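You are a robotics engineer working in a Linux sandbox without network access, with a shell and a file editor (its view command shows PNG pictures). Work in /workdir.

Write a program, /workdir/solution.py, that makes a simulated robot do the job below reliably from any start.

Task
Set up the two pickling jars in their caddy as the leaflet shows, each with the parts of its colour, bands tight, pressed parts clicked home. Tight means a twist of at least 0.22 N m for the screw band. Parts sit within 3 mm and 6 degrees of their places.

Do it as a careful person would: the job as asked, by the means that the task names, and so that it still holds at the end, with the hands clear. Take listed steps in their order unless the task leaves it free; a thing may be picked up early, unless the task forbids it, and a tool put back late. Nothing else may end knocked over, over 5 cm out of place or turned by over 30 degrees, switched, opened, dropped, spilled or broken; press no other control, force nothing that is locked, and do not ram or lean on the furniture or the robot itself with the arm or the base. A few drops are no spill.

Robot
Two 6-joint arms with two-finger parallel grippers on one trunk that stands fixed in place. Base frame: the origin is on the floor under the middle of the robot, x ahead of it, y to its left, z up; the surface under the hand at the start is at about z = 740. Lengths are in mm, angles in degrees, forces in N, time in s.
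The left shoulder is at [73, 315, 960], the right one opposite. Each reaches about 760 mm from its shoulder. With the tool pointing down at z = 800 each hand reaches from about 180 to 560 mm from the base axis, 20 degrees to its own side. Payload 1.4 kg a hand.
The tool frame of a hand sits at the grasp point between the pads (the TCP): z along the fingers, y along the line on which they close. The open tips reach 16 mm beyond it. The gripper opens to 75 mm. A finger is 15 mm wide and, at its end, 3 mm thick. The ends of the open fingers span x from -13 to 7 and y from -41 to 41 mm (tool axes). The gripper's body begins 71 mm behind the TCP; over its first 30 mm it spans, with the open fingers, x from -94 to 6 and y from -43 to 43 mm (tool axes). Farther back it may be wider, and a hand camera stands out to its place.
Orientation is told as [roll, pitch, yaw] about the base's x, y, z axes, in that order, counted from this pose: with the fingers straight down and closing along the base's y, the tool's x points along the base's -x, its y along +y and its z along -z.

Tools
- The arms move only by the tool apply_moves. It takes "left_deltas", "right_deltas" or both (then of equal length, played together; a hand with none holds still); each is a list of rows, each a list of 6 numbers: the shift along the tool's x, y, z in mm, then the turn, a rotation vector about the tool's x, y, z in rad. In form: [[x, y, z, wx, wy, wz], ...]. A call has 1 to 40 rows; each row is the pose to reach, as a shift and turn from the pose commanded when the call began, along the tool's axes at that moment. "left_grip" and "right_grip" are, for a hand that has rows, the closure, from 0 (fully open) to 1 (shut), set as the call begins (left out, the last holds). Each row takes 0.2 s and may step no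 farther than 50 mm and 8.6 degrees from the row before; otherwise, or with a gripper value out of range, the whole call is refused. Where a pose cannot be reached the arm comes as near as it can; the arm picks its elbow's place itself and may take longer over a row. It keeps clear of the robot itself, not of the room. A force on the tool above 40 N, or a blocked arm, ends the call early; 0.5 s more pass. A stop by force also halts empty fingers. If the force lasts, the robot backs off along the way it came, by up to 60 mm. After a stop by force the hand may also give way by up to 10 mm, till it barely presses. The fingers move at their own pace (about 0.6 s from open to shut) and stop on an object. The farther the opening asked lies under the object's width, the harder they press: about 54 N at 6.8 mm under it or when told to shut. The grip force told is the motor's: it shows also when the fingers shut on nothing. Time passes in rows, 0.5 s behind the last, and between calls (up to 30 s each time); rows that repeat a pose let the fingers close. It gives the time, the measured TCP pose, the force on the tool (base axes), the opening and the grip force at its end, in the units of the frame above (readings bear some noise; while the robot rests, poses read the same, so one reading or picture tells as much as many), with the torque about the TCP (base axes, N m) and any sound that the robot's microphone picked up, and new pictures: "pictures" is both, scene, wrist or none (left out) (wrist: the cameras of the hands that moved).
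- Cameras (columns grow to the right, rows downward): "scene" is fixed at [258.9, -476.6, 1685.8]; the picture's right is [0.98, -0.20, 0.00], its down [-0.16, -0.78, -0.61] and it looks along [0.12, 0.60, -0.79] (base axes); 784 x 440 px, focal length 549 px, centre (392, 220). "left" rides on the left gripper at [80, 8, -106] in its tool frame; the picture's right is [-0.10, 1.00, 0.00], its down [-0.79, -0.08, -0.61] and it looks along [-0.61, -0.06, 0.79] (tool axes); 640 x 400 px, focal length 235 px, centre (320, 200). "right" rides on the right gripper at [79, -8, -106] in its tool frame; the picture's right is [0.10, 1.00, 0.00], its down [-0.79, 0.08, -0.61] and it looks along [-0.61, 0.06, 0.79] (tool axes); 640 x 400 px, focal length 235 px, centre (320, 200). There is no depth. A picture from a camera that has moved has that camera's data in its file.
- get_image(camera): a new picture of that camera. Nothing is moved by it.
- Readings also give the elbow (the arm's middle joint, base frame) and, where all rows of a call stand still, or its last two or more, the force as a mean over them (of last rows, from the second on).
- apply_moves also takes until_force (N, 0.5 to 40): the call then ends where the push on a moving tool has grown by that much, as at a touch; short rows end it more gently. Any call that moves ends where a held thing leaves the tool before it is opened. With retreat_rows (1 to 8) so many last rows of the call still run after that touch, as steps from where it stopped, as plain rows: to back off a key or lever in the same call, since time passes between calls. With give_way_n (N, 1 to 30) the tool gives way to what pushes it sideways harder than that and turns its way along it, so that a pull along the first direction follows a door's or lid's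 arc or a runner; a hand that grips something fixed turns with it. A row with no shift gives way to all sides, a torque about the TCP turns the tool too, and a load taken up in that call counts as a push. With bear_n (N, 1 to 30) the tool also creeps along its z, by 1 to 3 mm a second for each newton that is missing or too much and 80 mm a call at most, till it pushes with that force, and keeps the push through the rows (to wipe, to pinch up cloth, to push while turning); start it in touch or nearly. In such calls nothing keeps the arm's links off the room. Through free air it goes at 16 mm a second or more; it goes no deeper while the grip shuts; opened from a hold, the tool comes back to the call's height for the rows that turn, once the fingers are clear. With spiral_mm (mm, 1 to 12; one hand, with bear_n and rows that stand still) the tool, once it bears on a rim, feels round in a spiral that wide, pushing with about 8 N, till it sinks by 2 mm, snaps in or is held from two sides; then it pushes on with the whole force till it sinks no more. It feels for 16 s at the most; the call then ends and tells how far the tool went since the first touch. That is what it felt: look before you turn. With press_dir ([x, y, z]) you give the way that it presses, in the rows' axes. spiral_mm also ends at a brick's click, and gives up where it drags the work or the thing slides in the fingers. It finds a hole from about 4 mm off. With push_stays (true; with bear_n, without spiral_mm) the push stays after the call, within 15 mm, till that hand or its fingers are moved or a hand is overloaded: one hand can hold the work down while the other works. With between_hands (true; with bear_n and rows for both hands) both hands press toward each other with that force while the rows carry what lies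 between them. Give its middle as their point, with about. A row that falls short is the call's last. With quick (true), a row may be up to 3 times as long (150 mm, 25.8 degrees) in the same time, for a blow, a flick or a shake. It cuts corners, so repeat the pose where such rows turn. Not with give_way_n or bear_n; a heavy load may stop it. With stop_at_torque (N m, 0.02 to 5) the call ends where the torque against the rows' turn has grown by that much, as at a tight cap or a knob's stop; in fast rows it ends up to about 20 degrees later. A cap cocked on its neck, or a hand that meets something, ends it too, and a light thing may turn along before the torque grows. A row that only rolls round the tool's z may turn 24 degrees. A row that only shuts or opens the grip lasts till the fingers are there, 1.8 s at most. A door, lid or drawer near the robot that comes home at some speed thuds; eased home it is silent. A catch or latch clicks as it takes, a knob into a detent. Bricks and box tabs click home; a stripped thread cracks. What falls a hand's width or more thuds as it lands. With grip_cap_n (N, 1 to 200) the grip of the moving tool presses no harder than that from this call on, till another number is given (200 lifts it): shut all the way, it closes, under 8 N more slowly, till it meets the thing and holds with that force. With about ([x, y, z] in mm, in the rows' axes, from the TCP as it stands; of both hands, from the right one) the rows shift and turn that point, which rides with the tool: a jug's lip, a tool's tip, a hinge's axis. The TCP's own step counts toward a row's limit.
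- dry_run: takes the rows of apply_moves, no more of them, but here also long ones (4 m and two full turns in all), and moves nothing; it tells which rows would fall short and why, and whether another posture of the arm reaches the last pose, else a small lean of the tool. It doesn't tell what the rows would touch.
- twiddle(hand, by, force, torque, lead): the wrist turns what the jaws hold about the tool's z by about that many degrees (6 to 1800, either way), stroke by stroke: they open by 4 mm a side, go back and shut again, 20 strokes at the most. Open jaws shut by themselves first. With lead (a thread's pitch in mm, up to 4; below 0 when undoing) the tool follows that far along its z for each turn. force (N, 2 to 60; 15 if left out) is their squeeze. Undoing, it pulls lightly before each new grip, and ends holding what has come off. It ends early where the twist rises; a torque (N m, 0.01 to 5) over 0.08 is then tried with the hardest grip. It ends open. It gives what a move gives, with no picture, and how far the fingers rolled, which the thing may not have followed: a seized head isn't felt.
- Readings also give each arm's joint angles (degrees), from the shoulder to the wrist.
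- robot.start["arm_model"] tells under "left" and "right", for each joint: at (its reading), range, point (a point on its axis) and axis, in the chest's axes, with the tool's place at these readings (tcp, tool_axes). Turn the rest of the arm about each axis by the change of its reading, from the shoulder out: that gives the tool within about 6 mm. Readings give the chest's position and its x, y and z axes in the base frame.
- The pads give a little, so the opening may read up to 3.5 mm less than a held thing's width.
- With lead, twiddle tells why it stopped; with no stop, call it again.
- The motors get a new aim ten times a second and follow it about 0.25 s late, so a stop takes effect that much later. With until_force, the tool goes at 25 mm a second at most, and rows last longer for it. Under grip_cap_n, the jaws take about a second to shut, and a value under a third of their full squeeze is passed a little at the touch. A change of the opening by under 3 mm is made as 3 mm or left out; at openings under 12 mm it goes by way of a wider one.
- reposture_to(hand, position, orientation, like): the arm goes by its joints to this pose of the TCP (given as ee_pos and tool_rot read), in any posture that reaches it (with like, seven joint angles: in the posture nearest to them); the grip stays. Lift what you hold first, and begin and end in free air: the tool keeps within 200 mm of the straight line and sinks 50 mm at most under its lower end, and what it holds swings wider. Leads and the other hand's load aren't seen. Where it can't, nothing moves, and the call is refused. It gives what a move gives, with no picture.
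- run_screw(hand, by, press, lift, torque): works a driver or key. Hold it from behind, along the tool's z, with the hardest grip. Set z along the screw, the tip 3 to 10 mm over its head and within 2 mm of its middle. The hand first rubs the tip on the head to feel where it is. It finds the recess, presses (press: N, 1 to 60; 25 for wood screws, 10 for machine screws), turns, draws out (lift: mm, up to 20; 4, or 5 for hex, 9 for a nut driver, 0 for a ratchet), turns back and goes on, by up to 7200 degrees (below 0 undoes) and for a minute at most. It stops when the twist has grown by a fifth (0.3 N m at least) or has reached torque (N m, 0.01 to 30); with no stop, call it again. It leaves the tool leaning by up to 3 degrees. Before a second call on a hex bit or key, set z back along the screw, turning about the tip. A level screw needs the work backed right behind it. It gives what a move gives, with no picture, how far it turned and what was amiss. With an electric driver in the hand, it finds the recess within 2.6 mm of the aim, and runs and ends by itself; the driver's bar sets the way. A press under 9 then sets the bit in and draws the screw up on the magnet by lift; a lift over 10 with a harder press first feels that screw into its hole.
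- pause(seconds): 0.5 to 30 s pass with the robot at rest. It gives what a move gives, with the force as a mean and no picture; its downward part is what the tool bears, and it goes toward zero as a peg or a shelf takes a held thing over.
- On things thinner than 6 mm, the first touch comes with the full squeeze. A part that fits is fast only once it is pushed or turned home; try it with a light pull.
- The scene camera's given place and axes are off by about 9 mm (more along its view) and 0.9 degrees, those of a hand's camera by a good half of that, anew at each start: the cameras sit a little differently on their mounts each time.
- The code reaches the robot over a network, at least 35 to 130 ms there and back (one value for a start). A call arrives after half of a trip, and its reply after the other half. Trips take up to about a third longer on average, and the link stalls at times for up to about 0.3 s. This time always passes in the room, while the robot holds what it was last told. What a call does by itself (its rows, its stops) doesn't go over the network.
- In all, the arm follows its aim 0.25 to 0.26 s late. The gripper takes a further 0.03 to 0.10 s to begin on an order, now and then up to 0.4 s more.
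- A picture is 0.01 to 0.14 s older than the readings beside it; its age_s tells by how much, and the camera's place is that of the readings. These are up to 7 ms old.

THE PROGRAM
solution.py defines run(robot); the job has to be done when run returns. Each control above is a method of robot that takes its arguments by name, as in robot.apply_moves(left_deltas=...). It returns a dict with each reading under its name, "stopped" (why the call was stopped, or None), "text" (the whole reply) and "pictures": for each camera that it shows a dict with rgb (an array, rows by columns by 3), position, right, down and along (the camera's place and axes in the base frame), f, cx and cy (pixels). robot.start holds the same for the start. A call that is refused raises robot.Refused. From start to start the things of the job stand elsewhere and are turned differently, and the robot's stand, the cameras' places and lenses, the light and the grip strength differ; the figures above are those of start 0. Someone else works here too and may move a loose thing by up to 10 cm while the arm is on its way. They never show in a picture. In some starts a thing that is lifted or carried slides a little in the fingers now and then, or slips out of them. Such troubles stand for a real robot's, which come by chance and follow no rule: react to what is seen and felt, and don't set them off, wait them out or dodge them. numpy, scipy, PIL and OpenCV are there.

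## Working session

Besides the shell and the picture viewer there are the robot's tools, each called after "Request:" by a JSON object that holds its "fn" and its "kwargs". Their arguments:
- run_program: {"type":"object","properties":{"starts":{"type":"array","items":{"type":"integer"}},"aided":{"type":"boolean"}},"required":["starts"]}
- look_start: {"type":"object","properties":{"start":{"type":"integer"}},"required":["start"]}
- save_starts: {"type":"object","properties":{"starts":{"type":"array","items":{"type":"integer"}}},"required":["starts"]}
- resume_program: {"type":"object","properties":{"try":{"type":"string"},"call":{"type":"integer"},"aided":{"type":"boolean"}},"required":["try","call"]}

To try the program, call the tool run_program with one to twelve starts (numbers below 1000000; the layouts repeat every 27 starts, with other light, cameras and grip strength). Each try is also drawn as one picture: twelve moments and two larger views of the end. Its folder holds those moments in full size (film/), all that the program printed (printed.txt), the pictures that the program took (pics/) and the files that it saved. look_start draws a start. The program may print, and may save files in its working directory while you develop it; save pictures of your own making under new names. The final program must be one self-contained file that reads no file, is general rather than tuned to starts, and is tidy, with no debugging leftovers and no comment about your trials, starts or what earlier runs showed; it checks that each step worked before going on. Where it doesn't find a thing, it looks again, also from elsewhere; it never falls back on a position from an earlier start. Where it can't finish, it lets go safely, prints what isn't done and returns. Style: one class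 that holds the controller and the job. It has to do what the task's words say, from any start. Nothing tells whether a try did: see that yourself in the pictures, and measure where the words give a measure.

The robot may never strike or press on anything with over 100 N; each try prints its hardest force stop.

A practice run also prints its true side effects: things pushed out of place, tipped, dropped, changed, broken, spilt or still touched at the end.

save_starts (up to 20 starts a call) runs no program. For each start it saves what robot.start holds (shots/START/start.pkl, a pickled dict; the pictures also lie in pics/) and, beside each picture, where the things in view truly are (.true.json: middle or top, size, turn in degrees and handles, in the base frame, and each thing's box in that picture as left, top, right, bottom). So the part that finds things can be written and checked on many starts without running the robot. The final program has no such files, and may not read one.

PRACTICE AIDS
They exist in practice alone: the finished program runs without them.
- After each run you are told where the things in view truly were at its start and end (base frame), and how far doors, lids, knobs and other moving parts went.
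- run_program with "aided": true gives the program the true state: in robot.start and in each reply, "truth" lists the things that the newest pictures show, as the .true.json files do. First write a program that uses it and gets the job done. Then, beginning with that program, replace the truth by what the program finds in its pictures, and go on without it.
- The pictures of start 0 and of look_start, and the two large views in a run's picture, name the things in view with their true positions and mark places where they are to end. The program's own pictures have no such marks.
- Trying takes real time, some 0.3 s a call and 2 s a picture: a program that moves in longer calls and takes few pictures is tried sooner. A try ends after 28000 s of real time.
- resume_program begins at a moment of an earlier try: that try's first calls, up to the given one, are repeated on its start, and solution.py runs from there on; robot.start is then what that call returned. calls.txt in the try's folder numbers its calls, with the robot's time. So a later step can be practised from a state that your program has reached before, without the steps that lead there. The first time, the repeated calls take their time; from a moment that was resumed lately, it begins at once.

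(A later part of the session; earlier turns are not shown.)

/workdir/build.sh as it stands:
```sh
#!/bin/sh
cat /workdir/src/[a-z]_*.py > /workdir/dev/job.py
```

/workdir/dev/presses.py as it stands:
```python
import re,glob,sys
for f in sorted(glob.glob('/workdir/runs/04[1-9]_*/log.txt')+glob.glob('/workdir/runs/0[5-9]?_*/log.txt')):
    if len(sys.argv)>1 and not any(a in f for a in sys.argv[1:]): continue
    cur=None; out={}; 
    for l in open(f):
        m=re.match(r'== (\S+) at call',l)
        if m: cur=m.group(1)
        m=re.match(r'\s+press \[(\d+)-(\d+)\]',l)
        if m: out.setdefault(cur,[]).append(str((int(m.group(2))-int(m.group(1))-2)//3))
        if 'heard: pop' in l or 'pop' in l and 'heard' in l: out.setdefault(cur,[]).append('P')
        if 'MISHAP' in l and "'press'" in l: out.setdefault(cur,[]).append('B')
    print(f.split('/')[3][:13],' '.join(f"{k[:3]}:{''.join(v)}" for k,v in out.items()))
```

Request:
{"fn": "run_program", "kwargs": {"starts": [172,125,127,128,129,130,131,132,133,134,135,136]}}

```text
start 172: the program ran to its end; ended at 1273 s after 415 calls; force stops 0; side effects: none; picture: runs/050_start172/film.png
truly, at the start (base frame, mm): jar caddy middle [367.0, 165.0, 757.0], turned 84.0 degrees; cabbage jar middle [229.0, 442.0, 791.0], turned -147.0 degrees; pickle weight middle [191.0, 309.0, 754.0], turned 48.0 degrees; purple jar lid middle [351.0, 398.0, 749.0], turned -153.0 degrees; float bell middle [505.0, 359.0, 755.0], turned 67.0 degrees; carrot jar middle [335.0, -317.0, 791.0], turned -144.0 degrees; pickle weight middle [322.0, -98.0, 754.0], turned 99.0 degrees; orange jar lid middle [254.0, -225.0, 749.0], turned 95.0 degrees; float bell middle [233.0, 113.0, 755.0], turned 49.0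 degrees; wooden tamper middle [250.0, 204.0, 803.0], turned -87.0 degrees; screw band middle [561.0, 478.0, 747.0], turned -68.0 degrees; purple grommet middle [254.0, 260.0, 748.0], turned 164.0 degrees; purple airlock middle [404.0, 590.0, 756.0], turned -113.0 degrees; purple dust cap middle [353.0, 508.0, 747.0], turned -161.0 degrees; screw band middle [522.0, 50.0, 747.0], turned 129.0 degrees; orange grommet middle [229.0, -125.0, 748.0], turned 91.0 degrees
truly, at the end (base frame, mm): jar caddy middle [367.0, 165.0, 757.0], turned 84.0 degrees; pickle weight middle [191.0, 309.0, 754.0], turned 48.0 degrees; purple jar lid middle [351.0, 398.0, 749.0], turned -153.0 degrees; float bell middle [505.0, 359.0, 755.0], turned 67.0 degrees; carrot jar middle [374.0, 232.0, 801.0], turned 84.0 degrees; orange jar lid middle [254.0, -225.0, 749.0], turned 95.0 degrees; float bell middle [233.0, 113.0, 755.0], turned 49.0 degrees; wooden tamper middle [250.0, 204.0, 803.0], turned -87.0 degrees; screw band middle [561.0, 478.0, 747.0], turned -68.0 degrees; purple grommet middle [254.0, 260.0, 748.0], turned 164.0 degrees; purple airlock middle [404.0, 590.0, 756.0], turned -113.0 degrees; purple dust cap middle [353.0, 508.0, 747.0], turned -161.0 degrees; screw band middle [522.0, 50.0, 747.0], turned 129.0 degrees; orange airlock middle [543.0, -127.0, 756.0], turned -17.0 degrees; tamper rest middle [250.0, 204.0, 755.0], turned -87.0 degrees; airlock rest middle [455.0, 450.0, 751.0], turned -90.0 degrees
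orange weight: the arm can't get there
orange weight: the arm can't get there
orange weight: the arm can't get there
orange weight: the arm can't get there
orange weight: the arm can't get there
orange weight: the arm can't get there
orange weight: the arm can't get there
orange weight: the arm can't get there
orange weight: the arm can't get there
orange weight: the arm can't get there
orange weight: the arm can't get there
orange weight: the arm can't get there
orange weight: the arm can't get there
orange weight: the arm can't get there
orange weight: the arm can't get there
orange weight: the arm can't get there
orange weight: the arm can't get there
orange weight: the arm can't get there
orange weight: the arm can't get there
orange weight: the arm can't get there
orange weight: the arm can't get there
orange weight: the arm can't get there
orange weight: the arm can't get there
orange weight: the arm can't get there
orange weight: the arm can't get there
orange weight: the arm can't get there
orange weight: the arm can't get there
orange weight: the arm can't get there
orange weight: the arm can't get there
orange weight: the arm can't get there
orange weight: the arm can't get there
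orange weight: the arm can't get there
Not done: orange weight, purple lid, orange lid, purple band, orange band, purple grommet, orange grommet, purple airlock, orange airlock, orange bell, purple bell, purple cap, orange cap, tamper

start 125: the program ran to its end; ended at 1485 s after 870 calls; force stops 0; side effects: none; picture: runs/050_start125/film.png
truly, at the start (base frame, mm): jar caddy middle [453.0, -54.0, 757.0], turned -90.0 degrees; cabbage jar middle [375.0, 332.0, 791.0], turned -9.0 degrees; pickle weight middle [346.0, -4.0, 754.0], turned 41.0 degrees; purple jar lid middle [588.0, 109.0, 749.0], turned -5.0 degrees; float bell middle [526.0, 137.0, 755.0], turned -2.0 degrees; carrot jar middle [518.0, -266.0, 791.0], turned -3.0 degrees; pickle weight middle [416.0, -321.0, 754.0], turned 33.0 degrees; orange jar lid middle [279.0, -396.0, 749.0], turned 140.0 degrees; float bell middle [640.0, -348.0, 755.0], turned 93.0 degrees; wooden tamper middle [338.0, -135.0, 803.0], turned -104.0 degrees; screw band middle [390.0, 191.0, 747.0], turned 56.0 degrees; purple grommet middle [322.0, 76.0, 748.0], turned -17.0 degrees; purple airlock middle [586.0, 13.0, 756.0], turned 21.0 degrees; purple dust cap middle [657.0, 210.0, 747.0], turned -130.0 degrees; screw band middle [494.0, -547.0, 747.0], turned -135.0 degrees; orange grommet middle [346.0, -425.0, 748.0], turned 127.0 degrees
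truly, at the end (base frame, mm): jar caddy middle [453.0, -54.0, 757.0], turned -90.0 degrees; cabbage jar middle [454.0, 13.0, 801.0], turned -92.0 degrees; pickle weight middle [455.0, 15.0, 837.0], turned 24.0 degrees; purple jar lid middle [454.0, 13.0, 856.0], turned -23.0 degrees; float bell middle [453.0, 12.0, 901.0], turned -4.0 degrees; carrot jar middle [453.0, -122.0, 801.0], turned -93.0 degrees; pickle weight middle [453.0, -122.0, 837.0], turned 60.0 degrees; orange jar lid middle [452.0, -123.0, 856.0], turned -148.0 degrees; float bell middle [453.0, -122.0, 901.0], turned 120.0 degrees; wooden tamper middle [453.0, -55.0, 802.0], turned -135.0 degrees; screw band middle [454.0, 13.0, 849.0], turned -68.0 degrees; purple grommet middle [454.0, 13.0, 866.0], turned -29.0 degrees; purple airlock middle [454.0, 13.0, 890.0], turned 165.0 degrees; purple dust cap middle [454.0, 13.0, 916.0], turned -116.0 degrees; screw band middle [453.0, -123.0, 849.0], turned -173.0 degrees; orange grommet middle [452.0, -123.0, 866.0], turned -175.0 degrees
purple airlock: it isn't seen where it was
orange airlock: no clear path
Both jars are set up.

start 127: the program ran to its end; ended at 3346 s after 2280 calls; force stops 0; side effects: none; picture: runs/050_start127/film.png
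truly, at the start (base frame, mm): jar caddy middle [381.0, -28.0, 757.0], turned -176.0 degrees; cabbage jar middle [490.0, 102.0, 791.0], turned 85.0 degrees; pickle weight middle [283.0, 214.0, 754.0], turned 82.0 degrees; purple jar lid middle [571.0, -117.0, 749.0], turned -161.0 degrees; float bell middle [257.0, 94.0, 755.0], turned -49.0 degrees; carrot jar middle [481.0, -164.0, 791.0], turned 134.0 degrees; pickle weight middle [531.0, -286.0, 754.0], turned -83.0 degrees; orange jar lid middle [601.0, -507.0, 749.0], turned -61.0 degrees; float bell middle [434.0, -513.0, 755.0], turned -15.0 degrees; wooden tamper middle [383.0, -156.0, 803.0], turned -115.0 degrees; screw band middle [382.0, 93.0, 747.0], turned -42.0 degrees; purple grommet middle [394.0, 307.0, 748.0], turned 142.0 degrees; purple airlock middle [593.0, 151.0, 756.0], turned 8.0 degrees; purple dust cap middle [395.0, 188.0, 747.0], turned 120.0 degrees; screw band middle [280.0, -187.0, 747.0], turned -63.0 degrees; orange grommet middle [570.0, -337.0, 748.0], turned -99.0 degrees
truly, at the end (base frame, mm): jar caddy middle [380.0, -28.0, 757.0], turned -176.0 degrees; cabbage jar middle [448.0, -23.0, 801.0], turned -178.0 degrees; pickle weight middle [448.0, -23.0, 837.0], turned 55.0 degrees; purple jar lid middle [447.0, -23.0, 856.0], turned -139.0 degrees; carrot jar middle [313.0, -32.0, 801.0], turned -176.0 degrees; pickle weight middle [314.0, -32.0, 837.0], turned -33.0 degrees; orange jar lid middle [314.0, -32.0, 856.0], turned 4.0 degrees; wooden tamper middle [383.0, -156.0, 803.0], turned -115.0 degrees; screw band middle [448.0, -23.0, 849.0], turned -150.0 degrees; screw band middle [313.0, -32.0, 849.0], turned -138.0 degrees; orange dust cap middle [322.0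, 143.0, 747.0], turned -125.0 degrees; airlock rest middle [505.0, -400.0, 751.0], turned -90.0 degrees; tamper rest middle [383.0, -156.0, 755.0], turned -115.0 degrees; airlock rest middle [505.0, 200.0, 751.0], turned -90.0 degrees
purple jar: it doesn't go in
purple bell: things stand otherwise than planned
orange cap: stopped in row 9 (right hand): the held thing left the tool; the commanded pose is now the measured one
orange cap: it doesn't go in
orange cap: it doesn't go in
orange cap: it doesn't go in
orange cap: it doesn't go in
orange cap: it doesn't go in
orange cap: it doesn't go in
orange cap: it doesn't go in
orange cap: it doesn't go in
orange cap: it doesn't go in
orange cap: it doesn't go in
orange cap: it doesn't go in
orange cap: it doesn't go in
orange cap: it doesn't go in
orange cap: it doesn't go in
orange cap: it doesn't go in
orange cap: it doesn't go in
Not done: orange cap, tamper

start 128: the program ran to its end; ended at 1690 s after 984 calls; force stops 0; side effects: none; picture: runs/050_start128/film.png
truly, at the start (base frame, mm): jar caddy middle [463.0, -40.0, 757.0], turned 89.0 degrees; cabbage jar middle [586.0, 92.0, 791.0], turned -51.0 degrees; pickle weight middle [333.0, 80.0, 754.0], turned 164.0 degrees; purple jar lid middle [478.0, 280.0, 749.0], turned 75.0 degrees; float bell middle [506.0, 402.0, 755.0], turned -169.0 degrees; carrot jar middle [583.0, -212.0, 791.0], turned -155.0 degrees; pickle weight middle [573.0, -15.0, 754.0], turned -47.0 degrees; orange jar lid middle [369.0, -314.0, 749.0], turned -64.0 degrees; float bell middle [330.0, -211.0, 755.0], turned -62.0 degrees; wooden tamper middle [352.0, -107.0, 803.0], turned -75.0 degrees; screw band middle [326.0, 371.0, 747.0], turned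 79.0 degrees; purple grommet middle [281.0, -44.0, 748.0], turned -35.0 degrees; purple airlock middle [440.0, 389.0, 756.0], turned 171.0 degrees; purple dust cap middle [385.0, 161.0, 747.0], turned -102.0 degrees; screw band middle [479.0, -317.0, 747.0], turned 74.0 degrees; orange grommet middle [480.0, -385.0, 748.0], turned -63.0 degrees
truly, at the end (base frame, mm): jar caddy middle [463.0, -40.0, 757.0], turned 89.0 degrees; cabbage jar middle [461.0, -107.0, 801.0], turned 88.0 degrees; purple jar lid middle [461.0, -106.0, 856.0], turned 27.0 degrees; float bell middle [463.0, 29.0, 901.0], turned 143.0 degrees; carrot jar middle [464.0, 28.0, 801.0], turned 87.0 degrees; pickle weight middle [461.0, -106.0, 837.0], turned -94.0 degrees; orange jar lid middle [463.0, 28.0, 856.0], turned -39.0 degrees; float bell middle [462.0, -107.0, 901.0], turned -49.0 degrees; wooden tamper middle [462.0, -41.0, 802.0], turned -105.0 degrees; screw band middle [464.0, 28.0, 849.0], turned -62.0 degrees; purple grommet middle [461.0, -106.0, 866.0], turned -65.0 degrees; purple airlock middle [461.0, -106.0, 890.0], turned 144.0 degrees; purple dust cap middle [461.0, -106.0, 916.0], turned -150.0 degrees; screw band middle [461.0, -107.0, 849.0], turned -28.0 degrees; orange grommet middle [463.0, 28.0, 866.0], turned -6.0 degrees; orange airlock middle [463.0, 28.0, 890.0], turned 165.0 degrees
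purple band: things stand otherwise than planned
orange airlock: it isn't seen where it was
Both jars are set up.

start 129: the program ran to its end; ended at 1447 s after 812 calls; force stops 0; side effects: none; picture: runs/050_start129/film.png
truly, at the start (base frame, mm): jar caddy middle [444.0, -70.0, 757.0], turned 96.0 degrees; cabbage jar middle [480.0, 123.0, 791.0], turned -103.0 degrees; pickle weight middle [316.0, -237.0, 754.0], turned -59.0 degrees; purple jar lid middle [337.0, 157.0, 749.0], turned -149.0 degrees; float bell middle [251.0, 101.0, 755.0], turned 49.0 degrees; carrot jar middle [488.0, -319.0, 791.0], turned 34.0 degrees; pickle weight middle [317.0, 6.0, 754.0], turned -73.0 degrees; orange jar lid middle [395.0, -299.0, 749.0], turned -127.0 degrees; float bell middle [412.0, -413.0, 755.0], turned 138.0 degrees; wooden tamper middle [318.0, -116.0, 803.0], turned -81.0 degrees; screw band middle [248.0, -22.0, 747.0], turned 179.0 degrees; purple grommet middle [297.0, 256.0, 748.0], turned -11.0 degrees; purple airlock middle [648.0, 289.0, 756.0], turned -142.0 degrees; purple dust cap middle [589.0, 64.0, 747.0], turned 5.0 degrees; screw band middle [531.0, -516.0, 747.0], turned 56.0 degrees; orange grommet middle [640.0, -298.0, 748.0], turned -66.0 degrees
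truly, at the end (base frame, mm): jar caddy middle [444.0, -70.0, 757.0], turned 96.0 degrees; cabbage jar middle [451.0, -138.0, 801.0], turned 94.0 degrees; pickle weight middle [452.0, -136.0, 837.0], turned -84.0 degrees; purple jar lid middle [450.0, -138.0, 856.0], turned 173.0 degrees; carrot jar middle [436.0, -2.0, 801.0], turned 96.0 degrees; float bell middle [450.0, -137.0, 901.0], turned 174.0 degrees; wooden tamper middle [443.0, -70.0, 802.0], turned -106.0 degrees; purple grommet middle [450.0, -138.0, 866.0], turned -65.0 degrees; purple airlock middle [450.0, -138.0, 890.0], turned 120.0 degrees; purple dust cap middle [450.0, -138.0, 916.0], turned -19.0 degrees; screw band middle [451.0, -138.0, 849.0], turned 10.0 degrees; orange dust cap middle [435.0, -2.0, 916.0], turned 8.0 degrees; airlock rest middle [505.0, -400.0, 751.0], turned -90.0 degrees; tamper rest middle [316.0, -119.0, 755.0], turned -82.0 degrees
Both jars are set up.

start 130: the program ran to its end; ended at 1479 s after 934 calls; force stops 0; side effects: none; picture: runs/050_start130/film.png
truly, at the start (base frame, mm): jar caddy middle [505.0, -100.0, 757.0], turned -90.0 degrees; cabbage jar middle [552.0, 93.0, 791.0], turned 65.0 degrees; pickle weight middle [415.0, 306.0, 754.0], turned 124.0 degrees; purple jar lid middle [479.0, 212.0, 749.0], turned -104.0 degrees; float bell middle [639.0, 157.0, 755.0], turned 144.0 degrees; carrot jar middle [363.0, -524.0, 791.0], turned 26.0 degrees; pickle weight middle [311.0, 28.0, 754.0], turned -167.0 degrees; orange jar lid middle [367.0, -63.0, 749.0], turned -110.0 degrees; float bell middle [472.0, -344.0, 755.0], turned 149.0 degrees; wooden tamper middle [373.0, -234.0, 803.0], turned -109.0 degrees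; screw band middle [370.0, 150.0, 747.0], turned -13.0 degrees; purple grommet middle [288.0, -123.0, 748.0], turned 178.0 degrees; purple airlock middle [503.0, 384.0, 756.0], turned -162.0 degrees; purple dust cap middle [578.0, 280.0, 747.0], turned 134.0 degrees; screw band middle [619.0, -117.0, 747.0], turned 154.0 degrees; orange grommet middle [528.0, -467.0, 748.0], turned 160.0 degrees
truly, at the end (base frame, mm): jar caddy middle [505.0, -100.0, 757.0], turned -90.0 degrees; cabbage jar middle [505.0, -32.0, 801.0], turned -92.0 degrees; pickle weight middle [507.0, -33.0, 837.0], turned 91.0 degrees; purple jar lid middle [506.0, -32.0, 856.0], turned -135.0 degrees; float bell middle [506.0, -33.0, 901.0], turned 127.0 degrees; carrot jar middle [506.0, -168.0, 801.0], turned -91.0 degrees; pickle weight middle [506.0, -169.0, 837.0], turned 162.0 degrees; orange jar lid middle [505.0, -169.0, 856.0], turned -111.0 degrees; float bell middle [506.0, -169.0, 901.0], turned 169.0 degrees; wooden tamper middle [505.0, -100.0, 802.0], turned -124.0 degrees; screw band middle [505.0, -32.0, 849.0], turned -140.0 degrees; purple grommet middle [506.0, -32.0, 866.0], turned 162.0 degrees; purple airlock middle [506.0, -32.0, 890.0], turned 129.0 degrees; purple dust cap middle [506.0, -32.0, 916.0], turned 88.0 degrees; screw band middle [506.0, -168.0, 849.0], turned 79.0 degrees; orange grommet middle [505.0, -169.0, 866.0], turned 171.0 degrees
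Both jars are set up.

start 131: the program ran to its end; ended at 1370 s after 813 calls; force stops 0; side effects: none; picture: runs/050_start131/film.png
truly, at the start (base frame, mm): jar caddy middle [545.0, -111.0, 757.0], turned -85.0 degrees; cabbage jar middle [690.0, 156.0, 791.0], turned 10.0 degrees; pickle weight middle [494.0, 283.0, 754.0], turned -173.0 degrees; purple jar lid middle [398.0, 179.0, 749.0], turned -99.0 degrees; float bell middle [353.0, 29.0, 755.0], turned -2.0 degrees; carrot jar middle [378.0, -561.0, 791.0], turned -104.0 degrees; pickle weight middle [501.0, -347.0, 754.0], turned -107.0 degrees; orange jar lid middle [365.0, -339.0, 749.0], turned 62.0 degrees; float bell middle [370.0, -220.0, 755.0], turned -3.0 degrees; wooden tamper middle [313.0, -182.0, 803.0], turned -105.0 degrees; screw band middle [417.0, 54.0, 747.0], turned 75.0 degrees; purple grommet middle [322.0, 196.0, 748.0], turned 4.0 degrees; purple airlock middle [406.0, -116.0, 756.0], turned 176.0 degrees; purple dust cap middle [638.0, 242.0, 747.0], turned 145.0 degrees; screw band middle [311.0, -85.0, 747.0], turned -48.0 degrees; orange grommet middle [646.0, -293.0, 748.0], turned -75.0 degrees
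truly, at the end (base frame, mm): jar caddy middle [545.0, -112.0, 757.0], turned -85.0 degrees; cabbage jar middle [538.0, -44.0, 801.0], turned -86.0 degrees; pickle weight middle [539.0, -44.0, 837.0], turned 147.0 degrees; purple jar lid middle [537.0, -44.0, 856.0], turned -124.0 degrees; float bell middle [537.0, -45.0, 901.0], turned -14.0 degrees; carrot jar middle [550.0, -179.0, 801.0], turned -86.0 degrees; pickle weight middle [550.0, -179.0, 837.0], turned -87.0 degrees; orange jar lid middle [550.0, -179.0, 856.0], turned 86.0 degrees; float bell middle [549.0, -180.0, 901.0], turned 32.0 degrees; wooden tamper middle [544.0, -112.0, 802.0], turned -129.0 degrees; screw band middle [538.0, -44.0, 849.0], turned -31.0 degrees; purple grommet middle [537.0, -44.0, 866.0], turned -34.0 degrees; purple airlock middle [537.0, -44.0, 890.0], turned -129.0 degrees; purple dust cap middle [537.0, -44.0, 916.0], turned 103.0 degrees; screw band middle [550.0, -179.0, 849.0], turned 177.0 degrees; orange grommet middle [550.0, -179.0, 866.0], turned -49.0 degrees
orange bell: stopped in row 5 (right hand): the held thing left the tool; the commanded pose is now the measured one
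Both jars are set up.

start 132: the program ran to its end; ended at 1452 s after 891 calls; force stops 0; side effects: none; picture: runs/050_start132/film.png
truly, at the start (base frame, mm): jar caddy middle [519.0, -241.0, 757.0], turned -98.0 degrees; cabbage jar middle [691.0, 93.0, 791.0], turned 23.0 degrees; pickle weight middle [529.0, 229.0, 754.0], turned -171.0 degrees; purple jar lid middle [439.0, -8.0, 749.0], turned 133.0 degrees; float bell middle [639.0, -96.0, 755.0], turned -98.0 degrees; carrot jar middle [394.0, -144.0, 791.0], turned -82.0 degrees; pickle weight middle [364.0, -343.0, 754.0], turned 79.0 degrees; orange jar lid middle [686.0, -518.0, 749.0], turned 85.0 degrees; float bell middle [643.0, -337.0, 755.0], turned 127.0 degrees; wooden tamper middle [332.0, -252.0, 803.0], turned -71.0 degrees; screw band middle [567.0, 3.0, 747.0], turned -106.0 degrees; purple grommet middle [326.0, -130.0, 748.0], turned 13.0 degrees; purple airlock middle [453.0, 279.0, 756.0], turned -18.0 degrees; purple dust cap middle [463.0, 111.0, 747.0], turned -41.0 degrees; screw band middle [308.0, -515.0, 747.0], turned -115.0 degrees; orange grommet middle [467.0, -510.0, 748.0], turned 34.0 degrees
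truly, at the end (base frame, mm): jar caddy middle [519.0, -241.0, 757.0], turned -98.0 degrees; cabbage jar middle [529.0, -173.0, 801.0], turned -98.0 degrees; pickle weight middle [529.0, -173.0, 837.0], turned 136.0 degrees; purple jar lid middle [528.0, -173.0, 856.0], turned 125.0 degrees; float bell middle [527.0, -174.0, 901.0], turned -77.0 degrees; carrot jar middle [509.0, -308.0, 801.0], turned -100.0 degrees; pickle weight middle [510.0, -308.0, 837.0], turned 83.0 degrees; orange jar lid middle [508.0, -308.0, 856.0], turned 102.0 degrees; float bell middle [508.0, -307.0, 901.0], turned 116.0 degrees; wooden tamper middle [518.0, -241.0, 802.0], turned -94.0 degrees; screw band middle [529.0, -173.0, 849.0], turned 151.0 degrees; purple grommet middle [528.0, -173.0, 866.0], turned 0.0 degrees; purple airlock middle [528.0, -173.0, 890.0], turned -143.0 degrees; purple dust cap middle [528.0, -173.0, 916.0], turned -65.0 degrees; screw band middle [509.0, -308.0, 849.0], turned -160.0 degrees; orange grommet middle [508.0, -308.0, 866.0], turned 72.0 degrees
Both jars are set up.

start 133: the program ran to its end; ended at 1649 s after 939 calls; force stops 0; side effects: none; picture: runs/050_start133/film.png
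truly, at the start (base frame, mm): jar caddy middle [588.0, -54.0, 757.0], turned -95.0 degrees; cabbage jar middle [645.0, 143.0, 791.0], turned -94.0 degrees; pickle weight middle [540.0, 166.0, 754.0], turned 122.0 degrees; purple jar lid middle [429.0, -23.0, 749.0], turned -179.0 degrees; float bell middle [470.0, 117.0, 755.0], turned 136.0 degrees; carrot jar middle [660.0, -254.0, 791.0], turned -175.0 degrees; pickle weight middle [388.0, -412.0, 754.0], turned -150.0 degrees; orange jar lid middle [414.0, -253.0, 749.0], turned -170.0 degrees; float bell middle [548.0, -269.0, 755.0], turned 89.0 degrees; wooden tamper middle [414.0, -109.0, 803.0], turned -122.0 degrees; screw band middle [472.0, 346.0, 747.0], turned 150.0 degrees; purple grommet middle [412.0, 49.0, 748.0], turned 30.0 degrees; purple airlock middle [425.0, 215.0, 756.0], turned -82.0 degrees; purple dust cap middle [727.0, 236.0, 747.0], turned -126.0 degrees; screw band middle [762.0, -394.0, 747.0], turned -127.0 degrees; orange grommet middle [543.0, -399.0, 748.0], turned 10.0 degrees
truly, at the end (base frame, mm): jar caddy middle [588.0, -54.0, 757.0], turned -94.0 degrees; cabbage jar middle [593.0, 15.0, 801.0], turned -95.0 degrees; pickle weight middle [592.0, 16.0, 837.0], turned 101.0 degrees; purple jar lid middle [593.0, 15.0, 856.0], turned -170.0 degrees; float bell middle [594.0, 14.0, 901.0], turned 128.0 degrees; carrot jar middle [583.0, -122.0, 801.0], turned -96.0 degrees; pickle weight middle [584.0, -121.0, 837.0], turned -111.0 degrees; orange jar lid middle [582.0, -121.0, 856.0], turned -162.0 degrees; float bell middle [583.0, -121.0, 901.0], turned 113.0 degrees; wooden tamper middle [414.0, -109.0, 803.0], turned -122.0 degrees; screw band middle [593.0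, 15.0, 849.0], turned 20.0 degrees; purple grommet middle [593.0, 15.0, 866.0], turned 48.0 degrees; purple airlock middle [593.0, 15.0, 890.0], turned 158.0 degrees; purple dust cap middle [727.0, 236.0, 747.0], turned -126.0 degrees; screw band middle [583.0, -122.0, 849.0], turned 171.0 degrees; orange grommet middle [582.0, -121.0, 866.0], turned 45.0 degrees
purple cap: what looks like it is out of reach
orange airlock: stopped in row 5 (left hand): the arm was blocked; the commanded pose is now the measured one
purple cap: what looks like it is out of reach
purple cap: what looks like it is out of reach
Not done: purple cap, tamper

start 134: the program ran to its end; ended at 975 s after 558 calls; force stops 0; side effects: none; picture: runs/050_start134/film.png
truly, at the start (base frame, mm): jar caddy middle [556.0, -194.0, 757.0], turned -91.0 degrees; cabbage jar middle [421.0, -151.0, 791.0], turned -100.0 degrees; pickle weight middle [392.0, -451.0, 754.0], turned -136.0 degrees; purple jar lid middle [389.0, 22.0, 749.0], turned -31.0 degrees; float bell middle [710.0, -96.0, 755.0], turned -54.0 degrees; carrot jar middle [356.0, -560.0, 791.0], turned 173.0 degrees; pickle weight middle [384.0, -69.0, 754.0], turned -69.0 degrees; orange jar lid middle [650.0, -674.0, 749.0], turned -144.0 degrees; float bell middle [712.0, -203.0, 755.0], turned 99.0 degrees; wooden tamper middle [450.0, -305.0, 803.0], turned -81.0 degrees; screw band middle [591.0, -6.0, 747.0], turned -92.0 degrees; purple grommet middle [580.0, 253.0, 748.0], turned 143.0 degrees; purple airlock middle [475.0, 123.0, 756.0], turned -145.0 degrees; purple dust cap middle [481.0, 228.0, 747.0], turned -58.0 degrees; screw band middle [503.0, -469.0, 747.0], turned -152.0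 degrees; orange grommet middle [549.0, -367.0, 748.0], turned -121.0 degrees
truly, at the end (base frame, mm): jar caddy middle [556.0, -195.0, 757.0], turned -91.0 degrees; cabbage jar middle [558.0, -127.0, 801.0], turned -93.0 degrees; pickle weight middle [552.0, -263.0, 837.0], turned -106.0 degrees; purple jar lid middle [557.0, -126.0, 856.0], turned -64.0 degrees; float bell middle [710.0, -96.0, 755.0], turned -54.0 degrees; carrot jar middle [554.0, -263.0, 801.0], turned -94.0 degrees; pickle weight middle [559.0, -126.0, 837.0], turned -88.0 degrees; orange jar lid middle [555.0, -262.0, 856.0], turned -119.0 degrees; float bell middle [712.0, -203.0, 755.0], turned 99.0 degrees; wooden tamper middle [450.0, -305.0, 803.0], turned -81.0 degrees; screw band middle [558.0, -127.0, 849.0], turned 153.0 degrees; purple grommet middle [557.0, -126.0, 866.0], turned 93.0 degrees; purple airlock middle [479.0, 116.0, 756.0], turned -55.0 degrees; purple dust cap middle [481.0, 228.0, 747.0], turned -58.0 degrees; screw band middle [554.0, -263.0, 849.0], turned 124.0 degrees; orange grommet middle [534.0, -316.0, 783.0], turned 45.0 degrees
orange grommet: stopped in row 15 (right hand): the held thing left the tool; the commanded pose is now the measured one
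orange grommet: there is no way to take it there
orange grommet: there is no way to take it there
Not done: orange grommet, purple airlock, orange airlock, orange bell, purple bell, purple cap, orange cap, tamper

start 135: the program ran to its end; ended at 755 s after 230 calls; force stops 0; side effects: kraut purple bell on the floor; picture: runs/050_start135/film.png
truly, at the start (base frame, mm): jar caddy middle [471.0, 171.0, 757.0], turned -91.0 degrees; cabbage jar middle [686.0, 474.0, 791.0], turned -69.0 degrees; pickle weight middle [525.0, 356.0, 754.0], turned -32.0 degrees; purple jar lid middle [357.0, 602.0, 749.0], turned 151.0 degrees; float bell middle [546.0, 430.0, 755.0], turned -39.0 degrees; carrot jar middle [558.0, -9.0, 791.0], turned 159.0 degrees; pickle weight middle [303.0, -118.0, 754.0], turned 119.0 degrees; orange jar lid middle [443.0, -283.0, 749.0], turned -164.0 degrees; float bell middle [315.0, 64.0, 755.0], turned -138.0 degrees; wooden tamper middle [274.0, 202.0, 803.0], turned -104.0 degrees; screw band middle [314.0, 306.0, 747.0], turned -11.0 degrees; purple grommet middle [594.0, 525.0, 748.0], turned 140.0 degrees; purple airlock middle [579.0, 216.0, 756.0], turned -100.0 degrees; purple dust cap middle [304.0, 416.0, 747.0], turned -21.0 degrees; screw band middle [443.0, -15.0, 747.0], turned 176.0 degrees; orange grommet middle [345.0, 233.0, 748.0], turned 28.0 degrees
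truly, at the end (base frame, mm): jar caddy middle [471.0, 171.0, 757.0], turned -91.0 degrees; cabbage jar middle [532.0, 425.0, 769.0], turned -70.0 degrees; pickle weight middle [525.0, 356.0, 754.0], turned -32.0 degrees; purple jar lid middle [357.0, 602.0, 749.0], turned 151.0 degrees; carrot jar middle [469.0, 103.0, 801.0], turned -91.0 degrees; pickle weight middle [303.0, -118.0, 754.0], turned 119.0 degrees; orange jar lid middle [443.0, -283.0, 749.0], turned -164.0 degrees; float bell middle [315.0, 64.0, 755.0], turned -138.0 degrees; wooden tamper middle [274.0, 202.0, 803.0], turned -104.0 degrees; screw band middle [299.0, 289.0, 747.0], turned -10.0 degrees; purple grommet middle [594.0, 525.0, 748.0], turned 140.0 degrees; purple airlock middle [579.0, 216.0, 756.0], turned -100.0 degrees; purple dust cap middle [304.0, 416.0, 747.0], turned -21.0 degrees; screw band middle [443.0, -15.0, 747.0], turned 176.0 degrees; orange grommet middle [345.0, 233.0, 748.0], turned 28.0 degrees; orange airlock middle [570.0, -153.0, 756.0], turned 92.0 degrees
purple jar: stopped in row 15 (left hand): the held thing left the tool; the commanded pose is now the measured one
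purple jar: it can't be found
purple jar: things stand otherwise than planned
purple jar: things stand otherwise than planned
purple jar: it isn't seen where it was
purple jar: it isn't seen where it was
purple jar: it can't be found
Not done: purple jar, orange weight, purple weight, purple lid, orange lid, orange band, purple band, purple grommet, orange grommet, purple airlock, orange airlock, purple bell, orange bell, purple cap, orange cap, tamper

start 136: the program ran to its end; ended at 1471 s after 901 calls; force stops 0; side effects: none; picture: runs/050_start136/film.png
truly, at the start (base frame, mm): jar caddy middle [489.0, -55.0, 757.0], turned -91.0 degrees; cabbage jar middle [516.0, 129.0, 791.0], turned -62.0 degrees; pickle weight middle [460.0, 234.0, 754.0], turned -146.0 degrees; purple jar lid middle [489.0, 443.0, 749.0], turned 54.0 degrees; float bell middle [475.0, 293.0, 755.0], turned 176.0 degrees; carrot jar middle [610.0, 31.0, 791.0], turned -142.0 degrees; pickle weight middle [577.0, -259.0, 754.0], turned 134.0 degrees; orange jar lid middle [338.0, -234.0, 749.0], turned -21.0 degrees; float bell middle [459.0, -345.0, 755.0], turned -65.0 degrees; wooden tamper middle [332.0, -117.0, 803.0], turned -62.0 degrees; screw band middle [302.0, 265.0, 747.0], turned 84.0 degrees; purple grommet middle [358.0, 141.0, 748.0], turned 173.0 degrees; purple airlock middle [676.0, 209.0, 756.0], turned -32.0 degrees; purple dust cap middle [462.0, 352.0, 747.0], turned -103.0 degrees; screw band middle [345.0, -34.0, 747.0], turned 78.0 degrees; orange grommet middle [638.0, -360.0, 748.0], turned 116.0 degrees
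truly, at the end (base frame, mm): jar caddy middle [489.0, -55.0, 757.0], turned -91.0 degrees; cabbage jar middle [491.0, 13.0, 801.0], turned -94.0 degrees; purple jar lid middle [490.0, 13.0, 856.0], turned -11.0 degrees; float bell middle [491.0, 12.0, 901.0], turned 142.0 degrees; carrot jar middle [487.0, -123.0, 801.0], turned -91.0 degrees; pickle weight middle [485.0, -122.0, 837.0], turned 159.0 degrees; orange jar lid middle [486.0, -123.0, 856.0], turned -52.0 degrees; float bell middle [487.0, -123.0, 901.0], turned -37.0 degrees; wooden tamper middle [488.0, -56.0, 802.0], turned -94.0 degrees; screw band middle [491.0, 13.0, 849.0], turned -15.0 degrees; purple grommet middle [490.0, 13.0, 866.0], turned 155.0 degrees; purple airlock middle [490.0, 13.0, 890.0], turned -155.0 degrees; purple dust cap middle [490.0, 13.0, 916.0], turned -150.0 degrees; screw band middle [487.0, -123.0, 849.0], turned -34.0 degrees; orange grommet middle [486.0, -123.0, 866.0], turned 142.0 degrees; orange airlock middle [486.0, -123.0, 890.0], turned -127.0 degrees
orange lid: it doesn't go in
purple airlock: it isn't seen where it was
Both jars are set up.
```

```bash
cd /workdir; ./build.sh; cp dev/job.py solution.py; cd dev; python3 presses.py 050_; cd ..; grep -n "o.weight" runs/050_start172/log.txt | head -8 | cut -c1-250; awk '/== o.weight/{f=1} f' runs/050_start172/log.txt | head -40 | cut -c1-330
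```

```text
050_start125 p.g:1 o.g:1 p.a:2 o.a:2 p.c:1 o.c:2
050_start127 p.g:0 o.g:0 p.a:1 o.a:1 p.c:1
050_start128 o.g:1 p.g:1 o.a:1 p.a:1 o.c:1 p.c:2
050_start129 p.g:1 o.g:1 p.a:2 o.a:2 p.c:1 o.c:1
050_start130 p.g:1 o.g:1 p.a:1 o.a:2 p.c:1 o.c:1
050_start131 o.g:2 p.g:1 o.a:2 p.a:1 o.c:1 p.c:2
050_start132 p.g:0 o.g:1 p.a:1 o.a:2 p.c:1 o.c:0
050_start133 p.g:1 o.g:0 p.a:2 o.a:1 o.c:1
050_start134 p.g:0
050_start135 
050_start136 p.g:1 o.g:1 p.a:1 o.a:2 p.c:0 o.c:2
050_start172 
1:survey missing [] table [ 830. -170.  520.  880.] p.jar[228. 448.] o.jar[ 337. -315.] p.weight[323. -94.] o.weight[190. 314.] p.lid[350. 405.] o.lid[ 254. -222.] p.band[524.  55.] o.band[562. 486.] p.grommet[253. 265.] o.grommet[ 229. -121.] p.airl
71:   look 105: p.jar(273,0.98,0.62) o.weight!(92,0.50,0.35)
75:   look 108: p.jar(322,0.93,0.54) o.weight!(99,0.14,0.10)
82:   look 115: p.jar(320,0.94,0.51) o.weight!(93,0.48,0.26)
133:== o.weight at call 160 t 361.5 real 76923
134: plan o.weight left cost 8.8 [191. 311. 772.] yaw 90 lean -20 -> seat [369. 238. 856.] yaw -6 lean -20 (6.1s)
136:MISHAP [163] o.weight: the arm can't get there ['pick', 'travel', 'follow', 'send']
139:== o.weight at call 167 t 386.3 real 76948
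== o.weight at call 160 t 361.5 real 76923
 plan o.weight left cost 8.8 [191. 311. 772.] yaw 90 lean -20 -> seat [369. 238. 856.] yaw -6 lean -20 (6.1s)
   [163] left hand out of reach, approached as far as the arm can: row 17 (row 17: the arm would meet the robot's body; short by 4.0 mm and 2.0 degrees)
MISHAP [163] o.weight: the arm can't get there ['pick', 'travel', 'follow', 'send']
    glide 167 miss [-0.33 -0.26  0.8 ] 0.6 F [-1.6 -0.6  0. ]
  recover [163-167]  F [-1.6 -0.6  0. ] Mz -0.02 w 30.0
== o.weight at call 167 t 386.3 real 76948
 plan o.weight left cost 9.3 [191. 318. 772.] yaw -95 lean -15 -> seat [370. 238. 856.] yaw -6 lean -15 (6.0s)
   [171] left hand out of reach, approached as far as the arm can: row 38 (row 38: the arm would meet the robot's body; short by 3.0 mm and 0.0 degrees)
MISHAP [171] o.weight: the arm can't get there ['pick', 'travel', 'follow', 'send']
    glide 174 miss [-0.86  0.05 -0.25] 0.1 F [ 0.7  0.  -0.7]
  recover [171-174]  F [ 0.7  0.  -0.7] Mz 0.04 w 30.0
== o.weight at call 174 t 416.6 real 76976
 plan o.weight left cost 11.3 [191. 311. 772.] yaw 90 lean -15 -> seat [370. 238. 856.] yaw -6 lean -15 (6.2s)
   look 178: o.weight(128,0.91,0.62)
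  settle [178-178] 3 10  F [ 0.9  1.3 -1.1] Mz -0.01 w 30.0
   [179] left hand out of reach, approached as far as the arm can: row 1 (row 1: the arm would meet the robot's body; short by 3.0 mm and 1.0 degrees)
MISHAP [179] o.weight: the arm can't get there ['pick', 'glide', 'glide', 'follow', 'send']
    glide 182 miss [-0.44 -0.21  0.92] 0.2 F [-0.2  0.  -0.2]
  recover [179-182]  F [-0.2  0.  -0.2] Mz 0.01 w 30.0
== o.weight at call 182 t 447.9 real 77007
 plan o.weight left cost 12.0 [191. 318. 772.] yaw -95 lean -20 -> seat [369. 238. 856.] yaw -6 lean -20 (6.7s)
   look 186: o.weight(135,1.00,0.66)
   [187] left hand out of reach, approached as far as the arm can: row 1 (row 1: the arm would meet the robot's body; short by 6.0 mm and 1.0 degrees)
MISHAP [187] o.weight: the arm can't get there ['pick', 'g', 'settle', 'glide', 'glide', 'follow', 'send']
    glide 190 miss [-1.02  0.05  0.42] 0.1 F [ 0.4 -0.9 -0.6]
  recover [187-190]  F [ 0.4 -0.9 -0.6] Mz 0.01 w 30.0
== o.weight at call 190 t 479.4 real 77045
 plan o.weight left cost 12.4 [191. 313. 771.] yaw 75 lean -5 -> seat [372. 238. 855.] yaw -6 lean -5 (5.9s)
   look 194: o.weight(123,0.89,0.66)
   [195] left hand out of reach, approached as far as the arm can: row 2 (row 2: the arm would meet the robot's body; short by 6.0 mm and 0.0 degrees)
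MISHAP [195] o.weight: the arm can't get there ['pick', 'g', 'settle', 'glide', 'glide', 'follow', 'send']
    glide 198 miss [-1.13 -0.16 -0.21] 0.4 F [-0.1  0.1 -0.3]
  recover [195-198]  F [-0.1  0.1 -0.3] Mz 0.03 w 30.0
== o.weight at call 198 t 508.9 real 77074
 plan o.weight left cost 13.7 [191. 310. 772.] yaw -265 lean -25 -> seat [369. 238. 856.] yaw -6 lean -25 (6.1s)
   [200] left hand out of reach, approached as far as the arm can: row 19 (row 19: the arm would meet the robot's body; short by 3.0 mm and 1.0 degrees)
MISHAP [200] o.weight: the arm can't get there ['pick', 'travel', 'follow', 'send']
    glide 203 miss [-0.93 -0.3   0.3 ] 0.3 F [-0.8 -0.2 -1.1]
  recover [200-203]  F [-0.8 -0.2 -1.1] Mz -0.02 w 30.0
```

```bash
cd /workdir; grep -n "p.cap\|BARRED\| drag" runs/050_start133/log.txt | cut -c1-260 | head -20; echo; grep " drag\|BARRED" runs/043_start106/log.txt runs/039_start79/log.txt | cut -c1-260; grep "survey missing" runs/043_start106/log.txt | cut -c1-600; grep "survey missing" runs/050_start133/log.txt | cut -c1-600; grep -h "held thing left" runs/0[345]*/printed.txt | cut -d: -f1 | awk '{print $NF}' | sort | uniq -c
```

```text
3:survey missing [] table [ 620. -320.  730. 1050.] p.jar[666. 145.] o.jar[ 681. -255.] p.weight[559. 168.] o.weight[ 405. -414.] p.lid[447. -23.] o.lid[ 432. -254.] p.band[490. 350.] o.band[ 783. -397.] p.grommet[429.  51.] o.grommet[ 561. -401.] p.airlock[44
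4:BARRED p.cap
5:== p.cap at call 35 t 93.2 real 76260
6: plan p.cap left cost inf [738. 239. 756.] yaw 0 lean -60 -> seat [437. 252. 765.] yaw -262 lean 30 (0.1s)
7:MISHAP [35] p.cap: what looks like it is out of reach ['g', 'drag']
8:BARRED o.band
23:   look 49: FOUND p.cap [748. 239. 740.]
25: drag o.band [ 781. -397.  748.] right 18.7 [-60.  -8.  -0.] z [ 0.76  0.1  -0.64] x [-0.04 -0.98 -0.2 ]
36:  drag [49-65]  F [ 1.9 -0.2 -0.9] Mz 0.01 w 29.9
37:BARRED o.band
40: drag o.band [ 737. -404.  748.] right 9.0 [-60.  -7.  -0.] z [ 0.64  0.07 -0.77] x [0.09 0.98 0.17]
51:  drag [65-81]  F [ 0.6 -0.1 -0.6] Mz -0.02 w 29.9
814:== p.cap at call 863 t 1492.0 real 78358
815: plan p.cap left cost inf [740. 237. 756.] yaw -0 lean -60 -> seat [604.  19. 925.] yaw -21 lean -60 (0.1s)
816:MISHAP [863] p.cap: what looks like it is out of reach ['g', 'drag']
837:   look 886: FOUND p.cap [748. 238. 740.]
891:== p.cap at call 938 t 1640.4 real 78485
892: plan p.cap left cost inf [740. 238. 756.] yaw -0 lean -60 -> seat [605.  19. 925.] yaw -21 lean -60 (0.1s)
893:MISHAP [938] p.cap: what looks like it is out of reach ['g', 'drag']

runs/043_start106/log.txt:BARRED p.cap
runs/043_start106/log.txt: drag p.cap [751. 242. 747.] left 17.9 [-49.  34.  -0.] z [ 0.71 -0.49 -0.5 ] x [ 0.29  0.85 -0.43]
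runs/043_start106/log.txt:  drag [32-48]  F [ 0.9 -0.3 -0.7] Mz -0.02 w 30.0
runs/043_start106/log.txt:BARRED o.band
runs/043_start106/log.txt: drag o.band [ 788. -397.  747.] right 67.8 [-30.  -4.  -0.] z [ 0.81  0.11 -0.57] x [-0.02 -0.98 -0.21]
runs/043_start106/log.txt:  drag [48-65]  F [ 0.5  0.  -0.8] Mz 0.01 w 30.0
runs/043_start106/log.txt:BARRED o.band
runs/043_start106/log.txt: drag o.band [ 762. -396.  748.] right 12.5 [-60.  -8.  -0.] z [ 0.7   0.09 -0.71] x [-0.06 -0.98 -0.18]
runs/043_start106/log.txt:  drag [65-81]  F [ 1.4 -0.1 -1. ] Mz 0.03 w 30.0
runs/039_start79/log.txt:BARRED p.cap
runs/039_start79/log.txt: drag p.cap [751. 238. 747.] left 16.8 [-42.  15.  -0.] z [ 0.63 -0.53 -0.57] x [ 0.51  0.83 -0.21]
runs/039_start79/log.txt:  drag [30-46]  F [ 1.9 -0.1 -0.9] Mz 0.0 w 29.9
runs/039_start79/log.txt:BARRED o.band
runs/039_start79/log.txt: drag o.band [ 787. -399.  747.] right 67.8 [-30.  -4.  -0.] z [ 0.76  0.1  -0.64] x [ 0.13 -0.99 -0.  ]
runs/039_start79/log.txt:  drag [46-67]  F [ 1.  -0.4 -0.6] Mz 0.02 w 29.9
runs/039_start79/log.txt:BARRED o.band
runs/039_start79/log.txt: drag o.band [ 761. -400.  748.] right 12.4 [-60.  -7.  -0.] z [ 0.7   0.08 -0.71] x [-0.07 -0.98 -0.18]
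runs/039_start79/log.txt:  drag [67-83]  F [ 1.6 -0.1 -0.4] Mz 0.02 w 29.9
survey missing [] table [ 630. -330.  730. 1060.] p.jar[670. 148.] o.jar[ 686. -254.] p.weight[562. 171.] o.weight[ 408. -414.] p.lid[450. -21.] o.lid[ 435. -253.] p.band[493. 353.] o.band[ 788. -397.] p.grommet[432.  53.] o.grommet[ 565. -401.] p.airlock[449. 191.] o.airlock[ 568. -338.] p.bell[491. 122.] o.bell[ 570. -270.] p.cap[751. 242.] o.cap[ 443. -334.] .caddy[612. -51.] .tamper[ 433. -107.] .holder[ 434. -107.] .block[628. 256.] .block[ 628. -352.] [array([ 0. , -3.3,  4. , -2.4]), array([-1.4,  0. ,  3.8, -4. ])]
survey missing [] table [ 620. -320.  730. 1050.] p.jar[666. 145.] o.jar[ 681. -255.] p.weight[559. 168.] o.weight[ 405. -414.] p.lid[447. -23.] o.lid[ 432. -254.] p.band[490. 350.] o.band[ 783. -397.] p.grommet[429.  51.] o.grommet[ 561. -401.] p.airlock[446. 188.] o.airlock[ 564. -338.] p.bell[488. 119.] o.bell[ 566. -271.] p.cap[747. 239.] o.cap[ 440. -334.] .caddy[607. -53.] .tamper[ 431. -109.] .holder[ 431. -109.] .block[624. 253.] .block[ 624. -352.] [array([ 0., -4.,  4., -4.]), array([-4.,  0.,  4., -4.])]
      3 airlock
      6 bell
      3 cap
      5 grommet
      5 jar
      1 tamper
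```

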